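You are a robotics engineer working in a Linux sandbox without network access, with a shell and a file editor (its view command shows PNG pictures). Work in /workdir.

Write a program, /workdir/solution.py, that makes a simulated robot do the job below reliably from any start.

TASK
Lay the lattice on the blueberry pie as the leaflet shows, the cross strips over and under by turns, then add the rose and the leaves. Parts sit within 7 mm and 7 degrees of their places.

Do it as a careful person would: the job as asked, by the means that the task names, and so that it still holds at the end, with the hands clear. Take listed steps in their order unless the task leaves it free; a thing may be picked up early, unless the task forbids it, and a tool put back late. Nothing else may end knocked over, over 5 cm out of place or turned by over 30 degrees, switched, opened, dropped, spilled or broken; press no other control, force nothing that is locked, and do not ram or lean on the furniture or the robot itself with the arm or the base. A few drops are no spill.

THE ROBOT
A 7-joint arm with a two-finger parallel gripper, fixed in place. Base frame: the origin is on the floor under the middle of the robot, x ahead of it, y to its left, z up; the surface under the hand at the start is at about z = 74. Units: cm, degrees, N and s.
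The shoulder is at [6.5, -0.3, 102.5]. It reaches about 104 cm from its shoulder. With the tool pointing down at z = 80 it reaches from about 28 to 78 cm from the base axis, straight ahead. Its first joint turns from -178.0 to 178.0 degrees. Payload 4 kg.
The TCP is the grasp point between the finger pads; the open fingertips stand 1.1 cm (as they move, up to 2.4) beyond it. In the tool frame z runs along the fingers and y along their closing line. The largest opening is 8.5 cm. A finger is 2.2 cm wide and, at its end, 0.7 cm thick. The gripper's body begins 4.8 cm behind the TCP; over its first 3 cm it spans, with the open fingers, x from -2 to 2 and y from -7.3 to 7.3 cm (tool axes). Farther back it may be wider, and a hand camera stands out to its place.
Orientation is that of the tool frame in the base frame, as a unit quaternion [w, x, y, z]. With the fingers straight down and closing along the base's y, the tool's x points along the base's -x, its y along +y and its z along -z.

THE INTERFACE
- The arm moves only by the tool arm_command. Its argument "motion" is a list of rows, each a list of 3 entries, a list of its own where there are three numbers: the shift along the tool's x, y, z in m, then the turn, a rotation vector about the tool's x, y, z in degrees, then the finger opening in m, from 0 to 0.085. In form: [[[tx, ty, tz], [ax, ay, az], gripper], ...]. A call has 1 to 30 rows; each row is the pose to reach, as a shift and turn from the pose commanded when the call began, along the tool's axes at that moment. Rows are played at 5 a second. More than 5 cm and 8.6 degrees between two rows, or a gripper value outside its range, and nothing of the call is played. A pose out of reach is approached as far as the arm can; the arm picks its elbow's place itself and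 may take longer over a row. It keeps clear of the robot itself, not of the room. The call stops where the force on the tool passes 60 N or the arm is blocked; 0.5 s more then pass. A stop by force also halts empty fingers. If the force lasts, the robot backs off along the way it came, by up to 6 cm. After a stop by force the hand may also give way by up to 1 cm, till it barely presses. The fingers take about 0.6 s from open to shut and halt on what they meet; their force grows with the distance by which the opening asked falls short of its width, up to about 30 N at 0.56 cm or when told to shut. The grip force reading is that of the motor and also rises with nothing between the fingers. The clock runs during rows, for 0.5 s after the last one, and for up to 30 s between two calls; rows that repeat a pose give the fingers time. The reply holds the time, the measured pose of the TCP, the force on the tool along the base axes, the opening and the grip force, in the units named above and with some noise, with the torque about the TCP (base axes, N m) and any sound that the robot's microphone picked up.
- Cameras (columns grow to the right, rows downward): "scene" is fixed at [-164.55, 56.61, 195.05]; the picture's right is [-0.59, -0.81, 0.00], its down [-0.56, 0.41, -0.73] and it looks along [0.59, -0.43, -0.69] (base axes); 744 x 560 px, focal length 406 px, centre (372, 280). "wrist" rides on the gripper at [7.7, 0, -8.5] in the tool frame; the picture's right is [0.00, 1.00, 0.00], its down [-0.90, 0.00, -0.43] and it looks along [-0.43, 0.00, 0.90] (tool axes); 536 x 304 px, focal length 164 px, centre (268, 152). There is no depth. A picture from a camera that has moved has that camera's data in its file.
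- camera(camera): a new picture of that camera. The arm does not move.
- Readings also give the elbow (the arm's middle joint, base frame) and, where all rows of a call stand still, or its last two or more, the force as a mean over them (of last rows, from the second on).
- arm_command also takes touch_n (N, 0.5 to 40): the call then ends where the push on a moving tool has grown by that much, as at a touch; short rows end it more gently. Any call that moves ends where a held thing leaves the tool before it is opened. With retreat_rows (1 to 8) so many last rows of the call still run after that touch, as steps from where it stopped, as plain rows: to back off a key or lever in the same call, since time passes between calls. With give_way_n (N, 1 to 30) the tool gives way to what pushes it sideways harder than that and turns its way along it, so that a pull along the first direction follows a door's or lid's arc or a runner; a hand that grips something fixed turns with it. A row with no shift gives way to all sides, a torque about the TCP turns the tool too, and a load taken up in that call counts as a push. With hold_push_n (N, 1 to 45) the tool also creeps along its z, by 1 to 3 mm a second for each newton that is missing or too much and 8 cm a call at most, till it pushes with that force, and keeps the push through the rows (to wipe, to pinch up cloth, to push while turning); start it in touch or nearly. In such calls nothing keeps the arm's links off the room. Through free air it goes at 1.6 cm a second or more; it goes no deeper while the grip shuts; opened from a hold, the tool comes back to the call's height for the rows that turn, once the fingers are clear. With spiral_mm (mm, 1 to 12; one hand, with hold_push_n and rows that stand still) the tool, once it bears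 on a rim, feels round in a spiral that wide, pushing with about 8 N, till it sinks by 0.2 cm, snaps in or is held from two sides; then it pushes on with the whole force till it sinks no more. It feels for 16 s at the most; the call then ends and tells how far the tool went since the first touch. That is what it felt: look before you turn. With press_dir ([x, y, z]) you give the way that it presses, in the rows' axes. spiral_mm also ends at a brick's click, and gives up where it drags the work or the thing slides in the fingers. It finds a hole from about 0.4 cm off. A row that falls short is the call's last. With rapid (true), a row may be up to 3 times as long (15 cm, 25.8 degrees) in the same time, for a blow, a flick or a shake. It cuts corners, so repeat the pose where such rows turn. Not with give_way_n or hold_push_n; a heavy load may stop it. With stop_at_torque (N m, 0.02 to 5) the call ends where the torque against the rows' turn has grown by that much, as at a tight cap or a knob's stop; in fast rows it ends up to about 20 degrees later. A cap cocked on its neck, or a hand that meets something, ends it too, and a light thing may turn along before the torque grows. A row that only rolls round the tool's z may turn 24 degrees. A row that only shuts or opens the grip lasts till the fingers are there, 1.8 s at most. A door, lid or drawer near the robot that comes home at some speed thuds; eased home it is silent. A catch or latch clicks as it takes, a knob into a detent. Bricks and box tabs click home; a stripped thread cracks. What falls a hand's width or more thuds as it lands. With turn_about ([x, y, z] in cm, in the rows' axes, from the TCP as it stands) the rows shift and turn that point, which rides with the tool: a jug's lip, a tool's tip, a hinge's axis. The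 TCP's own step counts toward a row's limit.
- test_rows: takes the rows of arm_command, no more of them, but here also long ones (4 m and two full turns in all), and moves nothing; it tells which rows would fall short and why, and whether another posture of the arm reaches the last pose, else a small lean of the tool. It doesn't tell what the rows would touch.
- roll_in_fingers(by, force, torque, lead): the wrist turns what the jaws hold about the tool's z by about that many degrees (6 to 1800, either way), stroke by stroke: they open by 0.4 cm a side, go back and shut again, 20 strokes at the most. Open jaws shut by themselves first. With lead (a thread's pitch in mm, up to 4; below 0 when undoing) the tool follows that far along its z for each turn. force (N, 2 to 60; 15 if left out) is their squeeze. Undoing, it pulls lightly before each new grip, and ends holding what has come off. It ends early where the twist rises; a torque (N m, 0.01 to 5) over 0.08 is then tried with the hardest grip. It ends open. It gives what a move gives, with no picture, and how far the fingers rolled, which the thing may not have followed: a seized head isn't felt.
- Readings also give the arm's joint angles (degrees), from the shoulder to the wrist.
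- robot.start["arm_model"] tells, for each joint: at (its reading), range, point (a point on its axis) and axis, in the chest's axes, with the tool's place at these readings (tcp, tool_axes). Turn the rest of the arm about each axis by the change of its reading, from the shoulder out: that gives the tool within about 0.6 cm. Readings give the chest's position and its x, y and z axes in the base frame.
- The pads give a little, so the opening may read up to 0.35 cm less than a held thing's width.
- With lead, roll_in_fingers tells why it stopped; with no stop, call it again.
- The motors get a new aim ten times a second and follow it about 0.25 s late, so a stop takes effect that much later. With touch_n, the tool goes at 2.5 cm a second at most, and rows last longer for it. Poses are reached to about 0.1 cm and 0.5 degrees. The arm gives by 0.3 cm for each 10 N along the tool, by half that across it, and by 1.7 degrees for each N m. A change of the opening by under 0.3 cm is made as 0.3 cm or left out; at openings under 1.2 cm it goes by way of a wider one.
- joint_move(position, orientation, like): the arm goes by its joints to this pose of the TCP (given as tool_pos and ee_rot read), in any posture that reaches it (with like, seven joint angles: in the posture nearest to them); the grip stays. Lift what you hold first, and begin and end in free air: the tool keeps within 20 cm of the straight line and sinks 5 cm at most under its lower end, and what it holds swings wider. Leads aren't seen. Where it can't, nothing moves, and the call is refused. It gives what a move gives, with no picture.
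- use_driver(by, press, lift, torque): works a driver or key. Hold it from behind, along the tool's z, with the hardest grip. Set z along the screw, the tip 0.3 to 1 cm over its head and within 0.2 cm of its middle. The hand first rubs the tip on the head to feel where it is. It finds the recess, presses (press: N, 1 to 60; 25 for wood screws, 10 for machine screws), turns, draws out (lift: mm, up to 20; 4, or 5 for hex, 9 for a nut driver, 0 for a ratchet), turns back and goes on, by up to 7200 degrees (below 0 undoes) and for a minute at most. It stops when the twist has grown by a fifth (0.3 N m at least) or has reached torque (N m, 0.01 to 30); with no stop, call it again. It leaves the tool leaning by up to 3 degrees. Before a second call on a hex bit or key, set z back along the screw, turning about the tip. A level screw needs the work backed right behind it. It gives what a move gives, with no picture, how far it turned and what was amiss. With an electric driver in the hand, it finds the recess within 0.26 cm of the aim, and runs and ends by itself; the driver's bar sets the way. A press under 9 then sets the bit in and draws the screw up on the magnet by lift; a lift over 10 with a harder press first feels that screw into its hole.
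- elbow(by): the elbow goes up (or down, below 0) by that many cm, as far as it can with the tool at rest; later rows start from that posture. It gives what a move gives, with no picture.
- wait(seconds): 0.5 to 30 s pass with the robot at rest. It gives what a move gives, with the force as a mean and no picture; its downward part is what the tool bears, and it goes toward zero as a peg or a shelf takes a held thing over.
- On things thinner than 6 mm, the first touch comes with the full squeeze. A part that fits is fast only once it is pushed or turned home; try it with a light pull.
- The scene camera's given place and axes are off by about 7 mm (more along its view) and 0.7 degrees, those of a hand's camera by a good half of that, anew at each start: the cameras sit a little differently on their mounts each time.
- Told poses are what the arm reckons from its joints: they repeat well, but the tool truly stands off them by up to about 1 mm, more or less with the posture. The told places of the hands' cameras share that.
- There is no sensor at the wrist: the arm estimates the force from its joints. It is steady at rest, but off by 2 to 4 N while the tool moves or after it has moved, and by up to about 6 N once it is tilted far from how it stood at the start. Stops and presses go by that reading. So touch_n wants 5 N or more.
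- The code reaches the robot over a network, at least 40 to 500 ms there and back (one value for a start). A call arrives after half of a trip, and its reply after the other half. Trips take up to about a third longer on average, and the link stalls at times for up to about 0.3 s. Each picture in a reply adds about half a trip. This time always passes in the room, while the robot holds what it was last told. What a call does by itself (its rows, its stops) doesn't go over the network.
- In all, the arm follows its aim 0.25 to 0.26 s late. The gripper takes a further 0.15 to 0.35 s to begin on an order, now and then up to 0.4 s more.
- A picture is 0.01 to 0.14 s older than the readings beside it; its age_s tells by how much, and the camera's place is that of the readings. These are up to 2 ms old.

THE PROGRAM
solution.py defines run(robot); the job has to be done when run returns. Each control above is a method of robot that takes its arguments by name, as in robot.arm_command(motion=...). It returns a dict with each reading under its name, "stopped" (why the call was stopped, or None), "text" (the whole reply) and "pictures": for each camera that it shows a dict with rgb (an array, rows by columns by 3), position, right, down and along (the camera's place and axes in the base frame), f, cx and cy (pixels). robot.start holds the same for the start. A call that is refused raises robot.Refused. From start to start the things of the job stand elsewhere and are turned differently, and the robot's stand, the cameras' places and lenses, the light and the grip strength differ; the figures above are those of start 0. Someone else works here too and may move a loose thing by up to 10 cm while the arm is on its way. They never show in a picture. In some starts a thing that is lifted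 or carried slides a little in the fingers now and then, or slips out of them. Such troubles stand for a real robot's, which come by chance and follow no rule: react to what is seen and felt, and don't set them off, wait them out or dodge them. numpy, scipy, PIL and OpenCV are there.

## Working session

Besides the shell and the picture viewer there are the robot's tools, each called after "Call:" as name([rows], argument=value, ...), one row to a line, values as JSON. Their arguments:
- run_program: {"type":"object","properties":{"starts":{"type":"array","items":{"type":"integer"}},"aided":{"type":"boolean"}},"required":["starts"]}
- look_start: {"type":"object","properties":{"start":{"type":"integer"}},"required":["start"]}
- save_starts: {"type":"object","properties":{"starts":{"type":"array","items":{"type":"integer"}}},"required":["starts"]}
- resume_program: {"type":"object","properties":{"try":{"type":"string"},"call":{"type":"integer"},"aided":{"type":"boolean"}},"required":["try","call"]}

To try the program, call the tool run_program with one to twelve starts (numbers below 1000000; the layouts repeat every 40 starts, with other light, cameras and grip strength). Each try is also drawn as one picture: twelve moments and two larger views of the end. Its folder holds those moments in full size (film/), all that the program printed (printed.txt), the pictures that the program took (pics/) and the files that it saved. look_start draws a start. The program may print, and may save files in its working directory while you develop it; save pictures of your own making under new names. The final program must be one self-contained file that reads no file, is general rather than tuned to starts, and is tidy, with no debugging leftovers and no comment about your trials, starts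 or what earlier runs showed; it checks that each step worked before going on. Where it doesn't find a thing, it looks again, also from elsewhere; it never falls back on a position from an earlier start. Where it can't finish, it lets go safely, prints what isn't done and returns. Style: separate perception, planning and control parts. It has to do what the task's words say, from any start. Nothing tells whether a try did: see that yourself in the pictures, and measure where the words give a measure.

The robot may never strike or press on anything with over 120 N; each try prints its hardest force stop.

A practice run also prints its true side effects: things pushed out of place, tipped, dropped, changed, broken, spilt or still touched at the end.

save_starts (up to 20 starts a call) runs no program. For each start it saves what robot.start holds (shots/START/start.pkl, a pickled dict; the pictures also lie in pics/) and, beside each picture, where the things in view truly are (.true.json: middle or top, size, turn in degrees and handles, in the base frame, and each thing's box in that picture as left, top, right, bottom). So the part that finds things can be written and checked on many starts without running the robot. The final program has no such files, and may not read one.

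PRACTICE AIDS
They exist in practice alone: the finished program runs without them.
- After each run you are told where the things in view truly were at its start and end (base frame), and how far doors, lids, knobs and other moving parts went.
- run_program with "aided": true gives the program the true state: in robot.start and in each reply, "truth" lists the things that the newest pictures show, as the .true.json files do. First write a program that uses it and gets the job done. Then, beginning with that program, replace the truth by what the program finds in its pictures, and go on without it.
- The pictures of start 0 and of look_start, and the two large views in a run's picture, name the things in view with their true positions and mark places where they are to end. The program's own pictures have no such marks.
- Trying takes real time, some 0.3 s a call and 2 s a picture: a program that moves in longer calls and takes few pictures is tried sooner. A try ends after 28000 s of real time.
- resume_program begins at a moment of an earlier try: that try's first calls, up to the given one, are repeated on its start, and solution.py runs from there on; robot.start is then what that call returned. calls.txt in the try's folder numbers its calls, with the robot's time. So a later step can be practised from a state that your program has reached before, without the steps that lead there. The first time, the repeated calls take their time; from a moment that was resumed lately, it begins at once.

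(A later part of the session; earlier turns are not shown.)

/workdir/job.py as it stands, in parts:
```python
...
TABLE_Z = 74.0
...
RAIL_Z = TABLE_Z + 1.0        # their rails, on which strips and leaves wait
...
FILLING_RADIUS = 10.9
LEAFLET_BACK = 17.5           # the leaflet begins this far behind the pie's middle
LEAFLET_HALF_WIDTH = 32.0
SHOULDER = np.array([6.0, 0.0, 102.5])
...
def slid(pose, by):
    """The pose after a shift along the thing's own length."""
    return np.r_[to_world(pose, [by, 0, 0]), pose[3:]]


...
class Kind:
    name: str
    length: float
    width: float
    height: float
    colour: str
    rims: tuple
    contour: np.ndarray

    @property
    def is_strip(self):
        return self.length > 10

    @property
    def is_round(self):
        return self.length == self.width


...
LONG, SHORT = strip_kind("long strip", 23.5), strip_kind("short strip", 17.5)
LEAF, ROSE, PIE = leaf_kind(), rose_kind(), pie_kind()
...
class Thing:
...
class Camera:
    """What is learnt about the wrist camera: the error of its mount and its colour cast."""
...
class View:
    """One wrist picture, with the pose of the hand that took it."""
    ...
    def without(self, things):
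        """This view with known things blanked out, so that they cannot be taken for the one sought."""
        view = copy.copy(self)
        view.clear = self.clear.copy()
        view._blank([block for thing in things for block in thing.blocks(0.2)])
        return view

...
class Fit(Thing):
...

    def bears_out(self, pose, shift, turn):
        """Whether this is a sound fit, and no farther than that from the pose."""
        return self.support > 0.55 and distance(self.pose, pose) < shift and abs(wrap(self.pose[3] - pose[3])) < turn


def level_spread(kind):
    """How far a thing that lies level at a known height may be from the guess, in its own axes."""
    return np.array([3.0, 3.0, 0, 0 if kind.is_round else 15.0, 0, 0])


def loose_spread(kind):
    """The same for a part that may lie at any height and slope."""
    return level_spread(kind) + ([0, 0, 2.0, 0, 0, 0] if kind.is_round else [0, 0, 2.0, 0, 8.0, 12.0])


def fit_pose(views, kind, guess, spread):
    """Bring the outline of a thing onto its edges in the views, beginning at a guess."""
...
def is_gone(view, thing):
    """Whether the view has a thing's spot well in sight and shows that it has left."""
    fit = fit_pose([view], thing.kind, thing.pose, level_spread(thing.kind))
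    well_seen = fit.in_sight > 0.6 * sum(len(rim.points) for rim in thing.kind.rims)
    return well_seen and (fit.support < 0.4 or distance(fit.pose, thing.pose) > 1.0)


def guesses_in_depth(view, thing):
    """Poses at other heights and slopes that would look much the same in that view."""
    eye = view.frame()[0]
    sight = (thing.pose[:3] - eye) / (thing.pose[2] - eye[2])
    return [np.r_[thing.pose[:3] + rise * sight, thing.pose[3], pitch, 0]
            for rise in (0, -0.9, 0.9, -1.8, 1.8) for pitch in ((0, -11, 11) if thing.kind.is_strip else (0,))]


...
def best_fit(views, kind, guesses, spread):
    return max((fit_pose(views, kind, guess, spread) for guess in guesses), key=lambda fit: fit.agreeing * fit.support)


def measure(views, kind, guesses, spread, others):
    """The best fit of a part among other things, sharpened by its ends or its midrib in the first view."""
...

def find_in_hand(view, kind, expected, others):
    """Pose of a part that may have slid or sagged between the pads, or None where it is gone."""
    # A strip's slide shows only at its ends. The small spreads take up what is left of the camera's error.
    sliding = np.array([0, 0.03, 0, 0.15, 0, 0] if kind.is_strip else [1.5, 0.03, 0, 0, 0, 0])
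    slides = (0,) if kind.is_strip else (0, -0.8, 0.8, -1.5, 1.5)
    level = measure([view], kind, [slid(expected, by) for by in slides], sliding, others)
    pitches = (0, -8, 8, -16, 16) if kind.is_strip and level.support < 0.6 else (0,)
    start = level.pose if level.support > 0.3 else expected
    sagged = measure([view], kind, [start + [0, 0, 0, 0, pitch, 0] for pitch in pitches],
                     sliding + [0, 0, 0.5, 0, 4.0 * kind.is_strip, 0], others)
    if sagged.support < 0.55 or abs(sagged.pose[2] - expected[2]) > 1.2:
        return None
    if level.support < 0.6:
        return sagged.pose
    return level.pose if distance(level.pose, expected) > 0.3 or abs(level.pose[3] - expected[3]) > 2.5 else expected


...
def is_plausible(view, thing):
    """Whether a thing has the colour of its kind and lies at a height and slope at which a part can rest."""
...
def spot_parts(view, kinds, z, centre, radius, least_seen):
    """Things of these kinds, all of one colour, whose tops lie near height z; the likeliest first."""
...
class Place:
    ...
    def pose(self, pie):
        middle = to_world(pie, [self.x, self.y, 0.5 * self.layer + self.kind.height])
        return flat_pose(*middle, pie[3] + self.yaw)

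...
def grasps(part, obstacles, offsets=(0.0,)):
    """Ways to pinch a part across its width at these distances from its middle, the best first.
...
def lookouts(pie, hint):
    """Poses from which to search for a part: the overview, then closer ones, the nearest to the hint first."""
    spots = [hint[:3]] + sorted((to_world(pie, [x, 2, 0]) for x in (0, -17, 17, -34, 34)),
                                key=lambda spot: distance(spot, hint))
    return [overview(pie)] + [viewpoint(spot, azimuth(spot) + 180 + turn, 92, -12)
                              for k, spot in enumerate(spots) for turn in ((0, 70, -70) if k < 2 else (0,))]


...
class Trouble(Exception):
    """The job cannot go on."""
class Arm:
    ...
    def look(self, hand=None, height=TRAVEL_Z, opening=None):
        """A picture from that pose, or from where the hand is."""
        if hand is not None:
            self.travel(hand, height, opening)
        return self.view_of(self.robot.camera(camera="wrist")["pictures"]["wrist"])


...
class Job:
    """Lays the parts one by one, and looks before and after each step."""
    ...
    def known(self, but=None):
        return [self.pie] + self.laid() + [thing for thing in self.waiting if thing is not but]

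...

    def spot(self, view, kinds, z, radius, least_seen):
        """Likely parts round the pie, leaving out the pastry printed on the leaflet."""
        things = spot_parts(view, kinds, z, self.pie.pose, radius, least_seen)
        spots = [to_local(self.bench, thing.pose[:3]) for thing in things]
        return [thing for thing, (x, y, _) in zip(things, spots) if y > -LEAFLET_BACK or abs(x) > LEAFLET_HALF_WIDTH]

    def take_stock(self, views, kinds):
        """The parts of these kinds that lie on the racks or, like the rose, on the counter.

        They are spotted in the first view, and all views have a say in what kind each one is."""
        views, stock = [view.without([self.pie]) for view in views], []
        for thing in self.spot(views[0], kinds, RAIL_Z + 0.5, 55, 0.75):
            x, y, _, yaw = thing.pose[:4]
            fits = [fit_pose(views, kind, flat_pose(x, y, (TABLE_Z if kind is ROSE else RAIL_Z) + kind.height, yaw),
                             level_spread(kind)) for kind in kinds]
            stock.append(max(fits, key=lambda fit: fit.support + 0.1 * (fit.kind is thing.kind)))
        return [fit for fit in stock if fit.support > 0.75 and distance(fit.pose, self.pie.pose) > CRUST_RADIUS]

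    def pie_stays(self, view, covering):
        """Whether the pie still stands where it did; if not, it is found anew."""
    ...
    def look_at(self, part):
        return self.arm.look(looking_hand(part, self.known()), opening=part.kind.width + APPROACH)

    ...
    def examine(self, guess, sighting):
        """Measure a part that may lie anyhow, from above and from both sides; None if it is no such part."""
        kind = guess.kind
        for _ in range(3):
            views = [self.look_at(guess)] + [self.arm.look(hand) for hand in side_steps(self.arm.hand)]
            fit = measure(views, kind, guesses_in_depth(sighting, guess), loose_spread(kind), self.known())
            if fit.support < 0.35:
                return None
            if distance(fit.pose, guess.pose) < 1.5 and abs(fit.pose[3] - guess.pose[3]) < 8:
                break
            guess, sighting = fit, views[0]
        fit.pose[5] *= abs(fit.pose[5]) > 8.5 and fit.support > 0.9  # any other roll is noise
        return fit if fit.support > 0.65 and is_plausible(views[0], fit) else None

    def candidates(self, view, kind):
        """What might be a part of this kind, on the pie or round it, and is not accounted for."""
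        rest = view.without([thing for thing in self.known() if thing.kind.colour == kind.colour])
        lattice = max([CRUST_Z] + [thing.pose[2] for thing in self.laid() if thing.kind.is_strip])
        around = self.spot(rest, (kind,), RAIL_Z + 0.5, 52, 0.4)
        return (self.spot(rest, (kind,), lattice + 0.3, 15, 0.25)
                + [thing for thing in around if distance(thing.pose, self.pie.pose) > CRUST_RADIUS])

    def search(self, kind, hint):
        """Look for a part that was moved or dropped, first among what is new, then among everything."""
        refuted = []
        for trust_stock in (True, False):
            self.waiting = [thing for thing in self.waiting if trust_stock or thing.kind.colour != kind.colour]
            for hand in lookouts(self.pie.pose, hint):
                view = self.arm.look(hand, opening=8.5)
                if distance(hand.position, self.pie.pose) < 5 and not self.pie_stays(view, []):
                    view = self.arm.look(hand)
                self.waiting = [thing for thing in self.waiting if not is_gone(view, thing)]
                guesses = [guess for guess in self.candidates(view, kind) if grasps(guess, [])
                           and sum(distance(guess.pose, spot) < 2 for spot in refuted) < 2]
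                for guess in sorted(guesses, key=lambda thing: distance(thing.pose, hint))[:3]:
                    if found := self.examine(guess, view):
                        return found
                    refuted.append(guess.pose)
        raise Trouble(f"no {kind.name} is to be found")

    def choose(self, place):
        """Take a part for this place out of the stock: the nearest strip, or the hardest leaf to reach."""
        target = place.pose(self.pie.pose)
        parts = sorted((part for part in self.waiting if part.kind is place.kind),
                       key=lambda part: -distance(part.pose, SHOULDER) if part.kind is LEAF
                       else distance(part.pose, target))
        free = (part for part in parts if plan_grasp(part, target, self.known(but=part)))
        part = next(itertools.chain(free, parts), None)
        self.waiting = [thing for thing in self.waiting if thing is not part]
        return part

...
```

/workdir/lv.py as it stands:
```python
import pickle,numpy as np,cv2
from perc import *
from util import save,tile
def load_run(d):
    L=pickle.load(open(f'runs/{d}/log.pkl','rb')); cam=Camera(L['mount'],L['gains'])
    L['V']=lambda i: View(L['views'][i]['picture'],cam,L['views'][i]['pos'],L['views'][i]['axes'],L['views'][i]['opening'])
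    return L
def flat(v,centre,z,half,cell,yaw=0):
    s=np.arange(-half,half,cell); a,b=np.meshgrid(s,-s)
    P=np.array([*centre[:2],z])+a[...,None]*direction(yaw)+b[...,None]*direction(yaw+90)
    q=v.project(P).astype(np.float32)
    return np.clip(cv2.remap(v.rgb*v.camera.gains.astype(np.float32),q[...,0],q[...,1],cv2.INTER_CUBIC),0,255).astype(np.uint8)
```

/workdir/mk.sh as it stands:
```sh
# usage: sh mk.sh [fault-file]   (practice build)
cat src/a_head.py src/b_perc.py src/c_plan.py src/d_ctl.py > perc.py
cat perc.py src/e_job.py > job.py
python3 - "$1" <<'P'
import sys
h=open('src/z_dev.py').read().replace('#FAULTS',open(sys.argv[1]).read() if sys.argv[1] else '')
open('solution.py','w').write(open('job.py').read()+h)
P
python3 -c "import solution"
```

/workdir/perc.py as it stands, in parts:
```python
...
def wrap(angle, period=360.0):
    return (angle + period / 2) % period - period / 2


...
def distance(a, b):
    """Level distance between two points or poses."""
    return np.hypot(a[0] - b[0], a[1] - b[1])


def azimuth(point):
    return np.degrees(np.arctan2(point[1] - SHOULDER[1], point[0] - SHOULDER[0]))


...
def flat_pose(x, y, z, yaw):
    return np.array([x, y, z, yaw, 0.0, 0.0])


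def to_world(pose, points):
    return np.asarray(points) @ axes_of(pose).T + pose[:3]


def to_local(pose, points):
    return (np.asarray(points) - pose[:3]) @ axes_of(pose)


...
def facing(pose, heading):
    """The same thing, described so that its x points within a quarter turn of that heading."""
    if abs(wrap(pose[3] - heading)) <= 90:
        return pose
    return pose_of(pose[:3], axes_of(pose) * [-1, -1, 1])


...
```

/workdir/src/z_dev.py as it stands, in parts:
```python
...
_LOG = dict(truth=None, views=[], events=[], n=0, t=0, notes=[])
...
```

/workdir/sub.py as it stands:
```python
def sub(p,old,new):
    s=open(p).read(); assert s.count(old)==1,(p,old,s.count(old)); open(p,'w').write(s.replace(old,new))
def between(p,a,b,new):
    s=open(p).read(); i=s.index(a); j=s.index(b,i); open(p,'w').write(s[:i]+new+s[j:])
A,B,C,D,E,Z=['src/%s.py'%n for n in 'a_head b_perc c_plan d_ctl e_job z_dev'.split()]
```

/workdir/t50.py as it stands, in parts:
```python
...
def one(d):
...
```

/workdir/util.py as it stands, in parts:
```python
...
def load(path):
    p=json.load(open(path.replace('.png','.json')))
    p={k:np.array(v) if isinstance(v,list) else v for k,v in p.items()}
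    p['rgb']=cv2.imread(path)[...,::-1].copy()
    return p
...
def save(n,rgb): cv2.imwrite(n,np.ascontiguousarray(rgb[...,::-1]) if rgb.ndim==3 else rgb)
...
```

View /workdir/tmp_a.png

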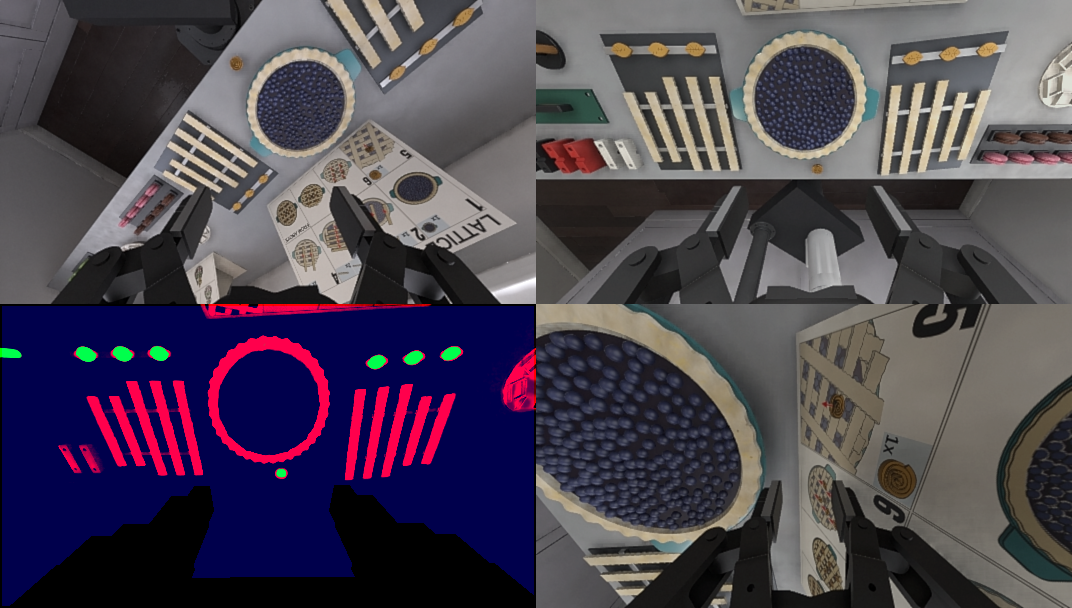

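```bash
cd /workdir; python3 - <<'P'
import json,glob,numpy as np
from perc import *
seen=set()
for f in sorted(glob.glob('shots/*/pics/*scene.true.json')):
    s=int(f.split('/')[1])
    if s%40 in seen: continue
    T=json.load(open(f)); T=T if isinstance(T,list) else T.get('things',T)
    pie=[t for t in T if t['name']=='blueberry pie']; lf=[t for t in T if 'leaflet' in t['name']]
    if not pie or not lf: continue
    seen.add(s%40)
    p=facing(flat_pose(*pie[0]['centre'],pie[0]['yaw']),azimuth(pie[0]['centre'])+90)
    l=min(lf,key=lambda t:distance(t['centre'],p))
    rk=[t for t in T if 'freezer rack' in t['name']]
    print(s%40,to_local(p,l['centre']).round(1)[:2],round(wrap(l['yaw']-p[3],180),1),l['size'],[(to_local(p,r['centre']).round(1)[:2].tolist(),round(wrap(r['yaw']-p[3],180),1)) for r in rk], rk[0]['size'] if rk and s==0 else '')
P
grep -h "^mount" runs/02[6-9]*/log.txt runs/03*/log.txt | sed -E 's/.*stock ([a-z]*) .*/\1/' | awk '{print length($0)/2}' | sort | uniq -c
```

```text
      1 15
      2 16
     36 17
      2 18
```

```bash
cd /workdir; ls shots | wc -l; ls shots/0/pics shots/0; python3 -c "
import json;T=json.load(open('shots/0/pics/'+[f for f in __import__('os').listdir('shots/0/pics') if 'scene.true' in f][0]));T=T if isinstance(T,list) else T
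print(type(T)); 
for t in (T if isinstance(T,list) else list(T.values())[0]): 
    if 'strip' not in t['name'] and 'leaf ' not in t['name']+' ': print(str(t)[:230])" | head -12; grep "^mount" runs/02[6-9]*/log.txt runs/03*/log.txt | sed -E 's/log.txt.*stock ([a-z]*) .*/ \1/' | awk 'length($2)!=34'
```

```text
100
shots/0:
pics
start.pkl

shots/0/pics:
000_scene.json
000_scene.png
000_scene.true.json
000_wrist.json
000_wrist.png
000_wrist.true.json
<class 'dict'>
runs/031_start500013/ loshloshloloshloloshlelelerole
runs/032_start9009/ shloloshloloshloshlelelerolelele
runs/033_start700015/ shshlololoshloloshlolelelelelelerole
runs/033_start9009/ shloloshloshloloshlelerolelelele
runs/035_start9103/ shloloshloshshlololololeleleleleleroTraceback (most recent call last):
  File "<string>", line 4, in <module>
    for t in (T if isinstance(T,list) else list(T.values())[0]):
              ^^^^^^^^^^^^^^^^^^^^^^^^^^^^^^^^^^^^^^^^^^^^^^^^
TypeError: 'float' object is not iterable
```

```bash
cd /workdir; python3 - <<'P'
import json,glob,numpy as np
from perc import *
seen=set()
T=json.load(open('shots/0/pics/000_scene.true.json')); print({k:type(v).__name__ for k,v in T.items()})
key=[k for k,v in T.items() if isinstance(v,list) and v and isinstance(v[0],dict)][0]
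for d in sorted(glob.glob('shots/*'),key=lambda d:int(d.split('/')[1])):
    s=int(d.split('/')[1])
    if s%40 in seen: continue
    T=sum((json.load(open(f))[key] for f in glob.glob(d+'/pics/*.true.json')),[])
    if s==0: print(sorted({t['name'] for t in T}))
    pie=[t for t in T if t['name']=='blueberry pie']; lf=[t for t in T if 'leaflet' in t['name']]
    if not pie: continue
    seen.add(s%40)
    p=facing(flat_pose(*pie[0]['centre'],pie[0]['yaw']),azimuth(pie[0]['centre'])+90)
    rk={tuple(t['centre']):t for t in T if 'freezer rack' in t['name']}.values()
    if s<8: print(s%40,[(to_local(p,l['centre']).round(1)[:2].tolist(),round(wrap(l['yaw']-p[3],180),1)) for l in lf[:1]],[(to_local(p,r['centre']).round(1)[:2].tolist(),round(wrap(r['yaw']-p[3],180),1),r['size']) for r in rk])
P
```

```text
{'time_s': 'float', 'things': 'list'}
['long frozen strip', 'pastry leaf', 'short frozen strip']
```

```bash
cd /workdir; cat > restock.py <<'P'
# replay the survey's stock taking on logged views
import sys,pickle,glob,numpy as np
import job
from job import *
def load(d):
    L=pickle.load(open(f'{d}/log.pkl','rb')); cam=Camera(L['mount'],L['gains'])
    V=[View(v['picture'],cam,v['pos'],v['axes'],v['opening']) for v in L['views'][:8]]
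    j=Job.__new__(Job); j.pie=Thing(PIE,L['pie']); j.bench=L['pie']; j.done=[]; j.waiting=[]
    return L,V,j
if __name__=='__main__':
  for d in sys.argv[1:]:
    L,V,j=load(d); print(d)
    truth={(t['name'],tuple(t['centre'])) for v in L['views'][:7] for t in v['truth'] or []}
    for kinds,views in (((LONG,SHORT),V[1:2]),((LEAF,ROSE),V[1:7])):
        vs=[v.without([j.pie]) for v in views]
        for thing in spot_parts(vs[0],kinds,RAIL_Z+.5,j.pie.pose,55,.75):
            x,y,_,yaw=thing.pose[:4]
            fits=[fit_pose(vs,k,flat_pose(x,y,(TABLE_Z if k is ROSE else RAIL_Z)+k.height,yaw),level_spread(k)) for k in kinds]
            f=max(fits,key=lambda f:f.support+.1*(f.kind is thing.kind))
            t=min(truth,key=lambda t:distance(t[1],f.pose)); real=distance(t[1],f.pose)<1.5
            if not real or f.support<.88: print('  ',f.kind.name,to_local(j.pie.pose,f.pose[:3])[:2].round(1),'sup %.2f/%d'%(f.support,f.in_sight),t[0] if real else 'FALSE')
P
python3 restock.py runs/031_start500013 runs/032_start9009 runs/033_start700015 runs/035_start9103
```

```text
runs/031_start500013
runs/032_start9009
   long strip [-21.4   7.9] sup 0.69/137 long frozen strip
   leaf [ 52.2 -10.8] sup 0.51/78 FALSE
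runs/033_start700015
   rose [-8. 17.] sup 0.80/156 pastry rose
   leaf [ 51.4 -10.7] sup 0.72/57 FALSE
runs/035_start9103
   long strip [  0.4 -17.5] sup 0.92/99 FALSE
   leaf [ 52.1 -10.9] sup 0.70/54 FALSE
```

```bash
cd /workdir; python3 - <<'P'
from lv import *
ims=[]
for d in ['032_start9009','035_start9103','035_start9086','035_start9081','034_start9060','034_start9044']:
    L=load_run(d); p=L['pie']
    im=flat(L['V'](1),to_world(p,[0,-2,0]),74.3,42,.16,p[3])[110:400].copy()
    y=int((42-(-17.5+2))/.16)-110; im[y,::4]=(255,0,0)
    ims.append(im)
save('tmp_a.png',np.vstack([np.hstack(ims[i:i+2]) for i in (0,2,4)]))
P
```

```text
(no output)
```

View /workdir/tmp_a.png

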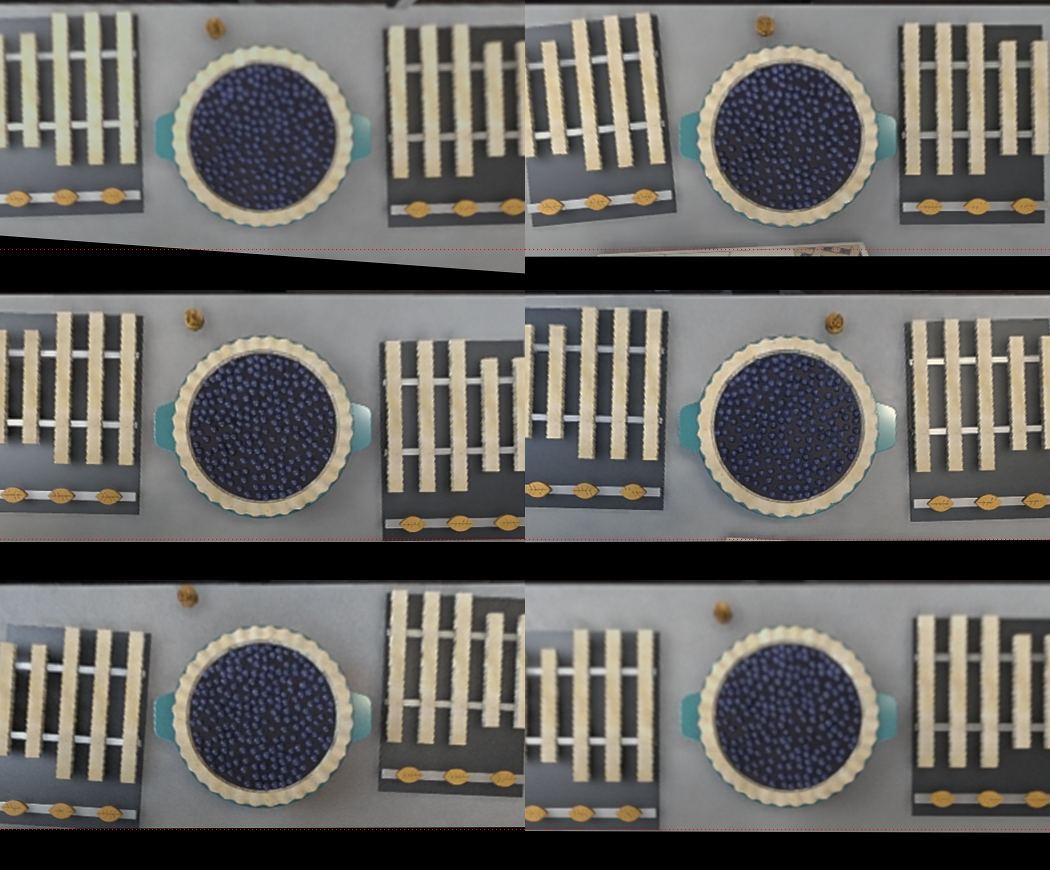

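```bash
cd /workdir; cp -r src src_v20; python3 - <<'P'
from sub import *
sub(A,'''LEAFLET_BACK = 17.5           # the leaflet begins this far behind the pie's middle
''','''LEAFLET_BACK = 17.5           # the leaflet begins about this far behind the pie's middle
''')
sub(B,'''def find_in_hand(view''','''def has_other_length(views, fit, others):
    """Whether a strip of the other length would explain the views better than this one."""
    masked = [view.without([thing for thing in others if thing.kind.colour == "dough"]) for view in views]
    kind = SHORT if fit.kind is LONG else LONG
    rival = best_fit(masked, kind, [slid(fit.pose, by) for by in (-3, 3)], level_spread(kind))
    return rival.merit > 1.1 * fit.merit


def find_in_hand(view''')
sub(B,'''key=lambda fit: fit.agreeing * fit.support)''','''key=lambda fit: fit.merit)''')
sub(B,'''    def bears_out(self''','''    @property
    def merit(self):
        return self.agreeing * self.support

    def bears_out(self''')
between(E,'''    def spot(self, view''','''    def take_stock''','''    def on_leaflet(self, thing):
        """Whether a thing is part of the leaflet, which shows printed pastry and whose edge looks like a strip."""
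        x, y, _ = to_local(self.bench, thing.pose[:3])
        return abs(x) < LEAFLET_HALF_WIDTH and -y > LEAFLET_BACK - 2.5 * thing.kind.is_strip

    def spot(self, view, kinds, z, radius, least_seen):
        things = spot_parts(view, kinds, z, self.pie.pose, radius, least_seen)
        return [thing for thing in things if not self.on_leaflet(thing)]

''')
sub(E,'RAIL_Z + 0.5, 55, 0.75)','RAIL_Z + 0.5, 48, 0.75)')
sub(E,'''        fit.pose[5] *= abs(fit.pose[5]) > 8.5 and fit.support > 0.9  # any other roll is noise
        return fit if fit.support > 0.65 and is_plausible(views[0], fit) else None
''','''        if (fit.support < 0.65 or not is_plausible(views[0], fit) or self.on_leaflet(fit)
                or kind.is_strip and has_other_length(views, fit, self.known())):
            return None
        fit.pose[5] *= abs(fit.pose[5]) > 8.5 and fit.support > 0.9  # any other roll is noise
        return fit
''')
between(E,'''    def search(self, kind, hint)''','''    def choose(self''','''    def search(self, kind, hint):
        """Look for a part that was moved or dropped; if none shows, take one from the stock, whatever it passed for."""
        refuted = []
        for hand in lookouts(self.pie.pose, hint):
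            view = self.arm.look(hand, opening=8.5)
            if distance(hand.position, self.pie.pose) < 5 and not self.pie_stays(view, []):
                view = self.arm.look(hand)
            self.waiting = [thing for thing in self.waiting if not is_gone(view, thing)]
            guesses = [guess for guess in self.candidates(view, kind) if grasps(guess, [])
                       and sum(distance(guess.pose, spot) < 2 for spot in refuted) < 2]
            for guess in sorted(guesses, key=lambda thing: distance(thing.pose, hint))[:3]:
                if found := self.examine(guess, view):
                    return found
                refuted.append(guess.pose)
        alike = [thing for thing in self.waiting if thing.kind.colour == kind.colour]
        for thing in sorted(alike, key=lambda thing: (thing.kind is not kind, distance(thing.pose, hint))):
            self.waiting.remove(thing)
            guess = Thing(kind, thing.pose)
            if found := self.examine(guess, self.look_at(guess)):
                return found
            self.waiting.append(thing)
        raise Trouble(f"no {kind.name} is to be found")

''')
P
sh mk.sh; awk 'length>120' job.py
cat > rival.py <<'P'
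# how the other kind scores in logged examinations
import sys,glob,pickle
from job import *
K={k.name:k for k in (LONG,SHORT,LEAF,ROSE,PIE)}
out={}
for d in sorted(glob.glob('runs/03[3-9]_*')):
    L=pickle.load(open(f'{d}/log.pkl','rb')); cam=Camera(L['mount'],L['gains'])
    V=lambda i: View(L['views'][i]['picture'],cam,L['views'][i]['pos'],L['views'][i]['axes'],L['views'][i]['opening'])
    for who,idx,name,pose,guesses,others in L['events']:
        if who!='examine': continue
        kind=K[name]; views=[V(i) for i in idx]; others=[Thing(K[n],p) for n,p in others]
        T=[t for t in L['views'][idx[0]]['truth'] or [] if distance(t['centre'],pose)<3.6 and ('strip' in t['name'])==kind.is_strip]
        if not T: continue
        t=min(T,key=lambda t:distance(t['centre'],pose)+abs(wrap(t['yaw']-pose[3],180))/10*kind.is_strip); right=name.split()[0] in t['name']
        masked=[v.without([o for o in others if o.kind.colour==kind.colour]) for v in views]
        fit=fit_pose(masked,kind,pose,loose_spread(kind))
        if fit.support<.65: continue
        if kind.is_strip:
            k=SHORT if kind is LONG else LONG
            r=best_fit(masked,k,[slid(fit.pose,b) for b in (-3,3)],level_spread(k))
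            out.setdefault((name,right),[]).append(round(float(r.merit/fit.merit),2))
        elif right:
            k=ROSE if kind is LEAF else LEAF
            r=measure(views,k,guesses_in_depth(views[0],Thing(k,pose)),loose_spread(k),others)
            out.setdefault((k.name+' on '+name,right),[]).append(round(float(r.support),2))
for k,v in out.items(): print(k,len(v),sorted(v)[:3],sorted(v)[-6:])
P
time python3 rival.py
```

```text
('long strip', True) 53 [0.71, 0.71, 0.72] [0.92, 0.93, 0.93, 0.94, 0.96, 1.0]
('short strip', True) 14 [0.7, 0.76, 0.77] [0.83, 0.83, 0.84, 0.9, 0.91, 0.98]
('leaf on rose', True) 5 [0.49, 0.49, 0.52] [0.49, 0.49, 0.52, 0.52, 0.62]
('rose on leaf', True) 32 [0.39, 0.39, 0.4] [0.56, 0.57, 0.58, 0.58, 0.62, 0.63]
('short strip', False) 10 [0.97, 1.0, 1.0] [1.14, 1.22, 1.23, 1.34, 1.35, 1.47]
real	0m11.742s
user	0m11.542s
sys	0m0.356s
```

```bash
cd /workdir; sed -i 's/rival.merit > 1.1 \* fit.merit/rival.merit > 1.05 * fit.merit/' src/b_perc.py; sh mk.sh; python3 - <<'P'
from job import *
from lv import load_run,flat,save
K={k.name:k for k in (LONG,SHORT,LEAF,ROSE,PIE)}
ims=[]
for d,i in (('035_start9086',12),('035_start9108',72),('035_start9097',86),('035_start9097',103),('035_start9081',26),('035_start9081',40)):
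    L=load_run(d); e=[e for e in L['events'] if e[0]=='examine' and e[1][0]==i][0]
    kind=K[e[2]]; others=[Thing(K[n],p) for n,p in e[5]]; pose=e[3]; tgt=flat_pose(*L['pie'][:2],80.3,L['pie'][3]+90)
    r=[len(grasps(Thing(kind,pose*[1,1,1,1,1,s]),o,(0,-.7,.7))) for o in (others,[]) for s in (1,.5,0)]
    print(d,i,pose.round(1),to_local(L['pie'],pose[:3]).round(1),r)
    ims.append(np.uint8(np.clip(L['V'](i).rgb*L['gains']*1.1,0,255))[20:260,90:446])
save('tmp_a.png',np.vstack([np.hstack(ims[i:i+3]) for i in (0,3)]))
P
```

```text
035_start9086 12 [44.8 19.5 74.8  0.9  0.5 18.2] [18.   1.7 -4. ] [0, 0, 0, 0, 0, 9]
035_start9108 72 [46.1 -2.1 79.1  7.4 -7.9 29.2] [-13.6   0.4   0.3] [0, 0, 0, 45, 45, 45]
035_start9097 86 [ 19.3  71.1  75.3 134.6  -0.4  -0. ] [29.9 -7.5 -3.5] [0, 0, 0, 72, 72, 72]
035_start9097 103 [ 60.3  35.9  74.9 145.8   1.8   0. ] [-23.8 -11.5  -3.9] [0, 0, 0, 90, 90, 90]
035_start9081 26 [20.3 60.1 74.5 44.8  0.2  0. ] [16.6 -0.2 -4.3] [0, 0, 0, 9, 9, 9]
035_start9081 40 [18.1 62.3 74.5 44.4  0.1 -0. ] [19.7 -0.3 -4.3] [6, 6, 6, 9, 9, 9]
```

View /workdir/tmp_a.png

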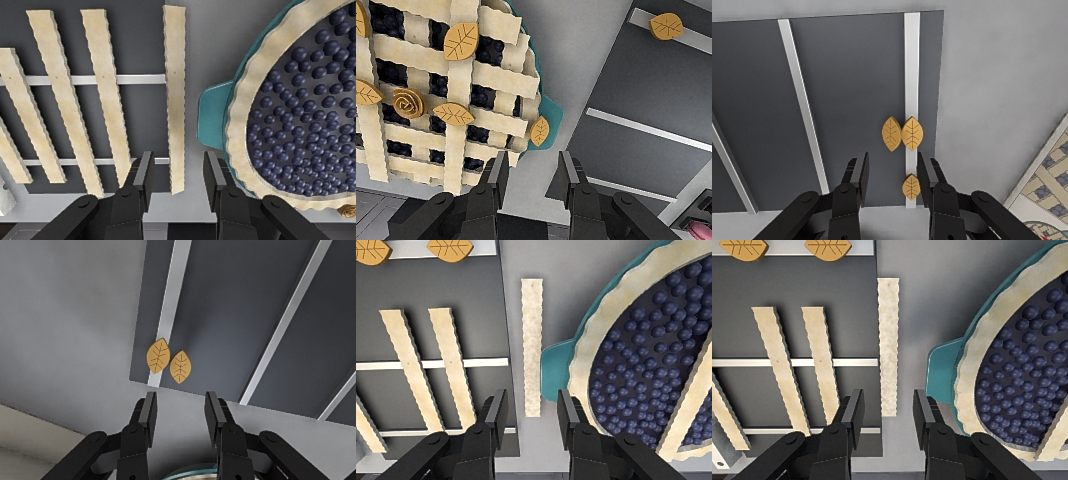

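```bash
cd /workdir; cat > src/f_stock.py <<'P'
_survey = Job.survey
def _bad_survey(j):
    _survey(j)
    mode = int(round(abs(j.arm.camera.mount[0]) * 1000)) % 3
    if abs(j.arm.camera.gains[0] - .8705) < .002: return
    def first(k): return min((t for t in j.waiting if t.kind is k), key=lambda t: distance(t.pose, j.pie.pose))
    a, b, r = first(LONG), first(SHORT), first(ROSE)
    print('FAULT stock', mode); _LOG['notes'].append('mode%d' % mode)
    r.kind = LEAF; r.pose[2] = 75.5
    if mode == 0: j.waiting.append(Thing(LONG, flat_pose(*to_world(j.pie.pose, [0, -14.8, 0])[:2], 75.5, j.pie.pose[3])))
    if mode == 1: a.kind = SHORT; a.pose = slid(a.pose, 3)
    if mode == 2: b.kind = LONG; b.pose = slid(b.pose, 3)
Job.survey = _bad_survey
P
sh mk.sh src/f_stock.py
```

```text
(no output)
```

Call:
run_program(starts=[9103,9121,9126,9132,9137], aided=true)

```text
start 9103: the program ran to its end; ended at 436 s after 258 calls; force stops 0; side effects: none; picture: runs/036_start9103/film.png
truly, at the start (base frame, cm): short frozen strip middle [60.4, 4.1, 75.2], turned 51.0 degrees; long frozen strip middle [52.6, 10.4, 75.2], turned 51.0 degrees; short frozen strip middle [56.5, 7.2, 75.2], turned 51.0 degrees; short frozen strip middle [2.9, 60.7, 75.2], turned 46.0 degrees; long frozen strip middle [48.7, 13.6, 75.2], turned 51.0 degrees; long frozen strip middle [44.9, 16.7, 75.2], turned 51.0 degrees; long frozen strip middle [10.1, 53.7, 75.2], turned 46.0 degrees; short frozen strip middle [6.5, 57.2, 75.2], turned 46.0 degrees; long frozen strip middle [13.6, 50.2, 75.2], turned 46.0 degrees; long frozen strip middle [17.2, 46.7, 75.2], turned 46.0 degrees; pastry leaf middle [16.6, 70.9, 75.2], turned -44.0 degrees; pastry leaf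 middle [21.8, 65.7, 75.2], turned -44.0 degrees; pastry leaf middle [27.1, 60.6, 75.2], turned -44.0 degrees; pastry leaf middle [57.5, 28.1, 75.2], turned -39.0 degrees; pastry leaf middle [63.2, 23.4, 75.2], turned -39.0 degrees; pastry leaf middle [69.0, 18.7, 75.2], turned -39.0 degrees
truly, at the end (base frame, cm): short frozen strip middle [29.1, 31.3, 79.5], turned 134.0 degrees; long frozen strip middle [38.5, 34.4, 80.0], turned 45.0 degrees; short frozen strip middle [41.6, 31.4, 79.0], turned 45.0 degrees; short frozen strip middle [41.5, 43.7, 79.5], turned 134.0 degrees; long frozen strip middle [32.3, 34.5, 79.5], turned 135.0 degrees; long frozen strip middle [35.3, 37.6, 79.5], turned 135.0 degrees; long frozen strip middle [32.2, 40.7, 80.0], turned 45.0 degrees; short frozen strip middle [29.2, 43.7, 79.0], turned 45.0 degrees; long frozen strip middle [38.4, 40.6, 79.5], turned 135.0 degrees; long frozen strip middle [35.3, 37.6, 79.0], turned 45.0 degrees; pastry leaf middle [38.4, 34.4, 80.5], turned -45.0 degrees; pastry leaf middle [32.2, 40.6, 80.5], turned -46.0 degrees; pastry leaf middle [36.9, 45.4, 80.5], turned -102.0 degrees; pastry leaf middle [27.6, 36.0, 80.5], turned 13.0 degrees; pastry leaf middle [33.8, 29.8, 80.5], turned 80.0 degrees; pastry leaf middle [43.1, 39.1, 80.5], turned 13.0 degrees
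The lattice, the rose and the leaves are in place.
 | cpu 18 pics 78

start 9121: the program ran to its end; ended at 468 s after 277 calls; force stops 0; side effects: none; picture: runs/036_start9121/film.png
truly, at the start (base frame, cm): short frozen strip middle [55.6, 13.8, 75.2], turned 44.0 degrees; long frozen strip middle [48.7, 21.0, 75.2], turned 44.0 degrees; short frozen strip middle [52.1, 17.4, 75.2], turned 44.0 degrees; short frozen strip middle [-1.1, 72.8, 75.2], turned 47.0 degrees; long frozen strip middle [45.2, 24.6, 75.2], turned 44.0 degrees; long frozen strip middle [41.8, 28.2, 75.2], turned 44.0 degrees; long frozen strip middle [6.2, 65.9, 75.2], turned 47.0 degrees; short frozen strip middle [2.5, 69.4, 75.2], turned 47.0 degrees; long frozen strip middle [9.8, 62.5, 75.2], turned 47.0 degrees; long frozen strip middle [13.5, 59.1, 75.2], turned 47.0 degrees; pastry leaf middle [12.3, 83.2, 75.2], turned -43.0 degrees; pastry leaf middle [17.7, 78.2, 75.2], turned -43.0 degrees; pastry leaf middle [23.1, 73.1, 75.2], turned -43.0 degrees; pastry leaf middle [55.7, 37.9, 75.2], turned -46.0 degrees; pastry leaf middle [60.8, 32.6, 75.2], turned -46.0 degrees; pastry leaf middle [65.9, 27.2, 75.2], turned -46.0 degrees
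truly, at the end (base frame, cm): short frozen strip middle [25.5, 42.0, 79.5], turned 135.0 degrees; long frozen strip middle [34.9, 45.0, 80.0], turned 45.0 degrees; short frozen strip middle [38.1, 42.0, 79.0], turned 45.0 degrees; short frozen strip middle [38.0, 54.4, 79.5], turned 135.0 degrees; long frozen strip middle [28.6, 45.1, 79.5], turned 135.0 degrees; long frozen strip middle [31.8, 48.1, 79.5], turned 135.0 degrees; long frozen strip middle [28.7, 51.2, 80.0], turned 45.0 degrees; short frozen strip middle [25.7, 54.3, 79.0], turned 45.0 degrees; long frozen strip middle [34.9, 51.3, 79.5], turned 135.0 degrees; long frozen strip middle [31.7, 48.1, 79.0], turned 45.0 degrees; pastry leaf middle [35.0, 45.1, 80.5], turned -45.0 degrees; pastry leaf middle [28.7, 51.2, 80.5], turned -46.0 degrees; pastry leaf middle [39.7, 49.7, 80.5], turned -170.0 degrees; pastry leaf middle [24.1, 46.6, 80.5], turned 12.0 degrees; pastry leaf middle [30.3, 40.3, 80.5], turned 80.0 degrees; pastry leaf middle [33.3, 55.9, 80.5], turned 81.0 degrees
The lattice, the rose and the leaves are in place.
mode0 search@47 exam@48 exam@52 | cpu 19 pics 88

start 9126: the program ran to its end; ended at 234 s after 133 calls; force stops 2, the hardest at 60 N; side effects: none; picture: runs/036_start9126/film.png
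truly, at the start (base frame, cm): short frozen strip middle [39.8, -39.6, 75.2], turned -1.0 degrees; long frozen strip middle [40.0, -29.6, 75.2], turned -1.0 degrees; short frozen strip middle [39.9, -34.6, 75.2], turned -1.0 degrees; short frozen strip middle [44.2, 42.0, 75.2], turned 1.0 degrees; long frozen strip middle [40.1, -24.6, 75.2], turned -1.0 degrees; long frozen strip middle [40.2, -19.6, 75.2], turned -1.0 degrees; long frozen strip middle [44.3, 32.0, 75.2], turned 1.0 degrees; short frozen strip middle [44.3, 37.0, 75.2], turned 1.0 degrees; long frozen strip middle [44.4, 27.0, 75.2], turned 1.0 degrees; long frozen strip middle [44.5, 22.0, 75.2], turned 1.0 degrees; pastry leaf middle [61.0, 39.7, 75.2], turned -89.0 degrees; pastry leaf middle [61.1, 32.3, 75.2], turned -89.0 degrees; pastry leaf middle [61.3, 24.9, 75.2], turned -89.0 degrees; pastry leaf middle [57.0, -22.5, 75.2], turned -91.0 degrees; pastry leaf middle [56.8, -29.9, 75.2], turned -91.0 degrees; pastry leaf middle [56.7, -37.3, 75.2], turned -91.0 degrees
truly, at the end (base frame, cm): short frozen strip middle [55.3, 1.6, 79.5], turned 90.0 degrees; long frozen strip middle [40.0, -29.6, 75.2], turned -1.0 degrees; short frozen strip middle [46.6, -7.4, 79.0], turned 0.0 degrees; short frozen strip middle [46.6, 10.3, 79.0], turned 0.0 degrees; long frozen strip middle [42.2, 1.6, 79.5], turned 90.0 degrees; long frozen strip middle [46.4, 1.5, 79.5], turned 90.0 degrees; long frozen strip middle [44.3, 32.0, 75.2], turned 1.0 degrees; short frozen strip middle [44.3, 37.0, 75.2], turned 1.0 degrees; long frozen strip middle [50.9, 1.5, 79.5], turned 90.0 degrees; long frozen strip middle [46.6, 1.5, 79.0], turned 0.0 degrees; pastry leaf middle [61.3, 24.9, 75.2], turned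 -89.0 degrees; pastry leaf middle [57.0, -22.5, 75.2], turned -91.0 degrees; pastry leaf middle [56.8, -29.9, 75.2], turned -91.0 degrees; pastry leaf middle [56.7, -37.3, 75.2], turned -91.0 degrees; pastry rose middle [29.1, -9.4, 74.7], turned 62.0 degrees; pie leaflet middle [79.6, 6.5, 87.3], turned -99.0 degrees
Not done: cross strip at (0.0, 8.8), top strip at (-4.4, 0.0), top strip at (4.4, 0.0), rose at (0.0, 0.0), leaf at (-4.4, 0.0), leaf at (4.4, 0.0), leaf at (-4.4, -6.6), leaf at (4.4, -6.6), leaf at 
mode2 search@35 exam@37 exam@45 stop short stop short | cpu 35 pics 45

start 9132: the program ran to its end; ended at 661 s after 465 calls; force stops 0; side effects: none; picture: runs/036_start9132/film.png
truly, at the start (base frame, cm): short frozen strip middle [60.5, 1.9, 75.2], turned 46.0 degrees; long frozen strip middle [53.2, 8.8, 75.2], turned 46.0 degrees; short frozen strip middle [56.8, 5.4, 75.2], turned 46.0 degrees; short frozen strip middle [3.3, 63.5, 75.2], turned 46.0 degrees; long frozen strip middle [49.6, 12.3, 75.2], turned 46.0 degrees; long frozen strip middle [46.0, 15.7, 75.2], turned 46.0 degrees; long frozen strip middle [10.6, 56.6, 75.2], turned 46.0 degrees; short frozen strip middle [6.9, 60.1, 75.2], turned 46.0 degrees; long frozen strip middle [14.2, 53.2, 75.2], turned 46.0 degrees; long frozen strip middle [17.8, 49.7, 75.2], turned 46.0 degrees; pastry leaf middle [16.8, 73.9, 75.2], turned -44.0 degrees; pastry leaf middle [22.2, 68.8, 75.2], turned -44.0 degrees; pastry leaf middle [27.5, 63.7, 75.2], turned -44.0 degrees; pastry leaf middle [59.5, 26.1, 75.2], turned -44.0 degrees; pastry leaf middle [64.8, 21.0, 75.2], turned -44.0 degrees; pastry leaf middle [70.2, 15.9, 75.2], turned -44.0 degrees
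truly, at the end (base frame, cm): short frozen strip middle [60.5, 1.9, 75.2], turned 46.0 degrees; long frozen strip middle [38.9, 34.8, 80.6], turned 45.0 degrees; short frozen strip middle [41.9, 43.6, 79.9], turned 129.0 degrees; short frozen strip middle [29.2, 31.3, 79.5], turned 135.0 degrees; long frozen strip middle [38.5, 40.5, 79.5], turned 135.0 degrees; long frozen strip middle [35.3, 37.6, 79.0], turned 45.0 degrees; long frozen strip middle [32.4, 34.4, 79.5], turned 135.0 degrees; short frozen strip middle [29.1, 43.8, 79.0], turned 45.0 degrees; long frozen strip middle [35.3, 37.6, 79.5], turned 135.0 degrees; long frozen strip middle [39.5, 29.2, 79.0], turned 45.0 degrees; pastry leaf middle [59.5, 26.1, 75.2], turned -44.0 degrees; pastry leaf middle [64.8, 21.0, 75.2], turned -44.0 degrees; pastry leaf middle [70.2, 15.9, 75.2], turned -44.0 degrees; pastry rose middle [29.7, 18.6, 74.7], turned 80.0 degrees; freezer rack middle [55.9, 11.6, 74.5], turned -44.0 degrees; brown macaron middle [64.6, -3.4, 76.5], turned -45.0 degrees
Not done: top strip at (4.4, 0.0), rose at (0.0, 0.0), leaf at (-4.4, 0.0), leaf at (4.4, 0.0), leaf at (-4.4, -6.6), leaf at (4.4, -6.6), leaf at (-4.4, 6.6), leaf at (4.4, 6.6)
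mode1 search@43 exam@44 exam@50 exam@53 exam@57 exam@63 exam@66 exam@70 exam@74 exam@80 exam@89 exam@93 exam@99 exam@102 exam@106 exam@112 exam@121 exam@125 exam@128 exam@131 exam@138 exam@147 exam@150 exam@154 exam@157 exam@163 exam@173 exam@176 exam@180 exam@186 exam@192 exam@199 | cpu 117 pics 205

start 9137: the program ran to its end; ended at 223 s after 123 calls; force stops 0; side effects: none; picture: runs/036_start9137/film.png
truly, at the start (base frame, cm): short frozen strip middle [63.8, 12.8, 75.2], turned 46.0 degrees; long frozen strip middle [56.6, 19.7, 75.2], turned 46.0 degrees; short frozen strip middle [60.2, 16.3, 75.2], turned 46.0 degrees; short frozen strip middle [2.2, 67.1, 75.2], turned 47.0 degrees; long frozen strip middle [52.9, 23.2, 75.2], turned 46.0 degrees; long frozen strip middle [49.3, 26.6, 75.2], turned 46.0 degrees; long frozen strip middle [9.6, 60.3, 75.2], turned 47.0 degrees; short frozen strip middle [5.9, 63.7, 75.2], turned 47.0 degrees; long frozen strip middle [13.2, 57.0, 75.2], turned 47.0 degrees; long frozen strip middle [16.9, 53.6, 75.2], turned 47.0 degrees; pastry leaf middle [15.5, 77.7, 75.2], turned -43.0 degrees; pastry leaf middle [20.9, 72.7, 75.2], turned -43.0 degrees; pastry leaf middle [26.4, 67.7, 75.2], turned -43.0 degrees; pastry leaf middle [62.8, 37.0, 75.2], turned -44.0 degrees; pastry leaf middle [68.2, 31.9, 75.2], turned -44.0 degrees; pastry rose middle [29.8, 26.0, 74.7], turned -66.0 degrees
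truly, at the end (base frame, cm): short frozen strip middle [41.6, 50.8, 79.5], turned 135.0 degrees; long frozen strip middle [56.6, 19.7, 75.2], turned 46.0 degrees; short frozen strip middle [41.7, 38.4, 79.0], turned 45.0 degrees; short frozen strip middle [29.2, 50.8, 79.0], turned 45.0 degrees; long frozen strip middle [32.2, 41.4, 79.5], turned 135.0 degrees; long frozen strip middle [35.3, 44.6, 79.5], turned 135.0 degrees; long frozen strip middle [9.6, 60.3, 75.2], turned 47.0 degrees; short frozen strip middle [5.9, 63.7, 75.2], turned 47.0 degrees; long frozen strip middle [38.5, 47.7, 79.5], turned 135.0 degrees; long frozen strip middle [35.5, 44.6, 79.0], turned 45.0 degrees; pie leaflet middle [53.0, 68.9, 87.3], turned -64.0 degrees; hand wheel middle [4.6, 90.2, 76.5], turned -45.0 degrees; freezer rack middle [12.1, 63.1, 74.5], turned -43.0 degrees
Not done: cross strip at (0.0, 8.8), top strip at (-4.4, 0.0), top strip at (4.4, 0.0), rose at (0.0, 0.0), leaf at (-4.4, 0.0), leaf at (4.4, 0.0), leaf at (-4.4, -6.6), leaf at (4.4, -6.6), leaf at 
mode2 search@35 exam@39 short short short | cpu 34 pics 40
```

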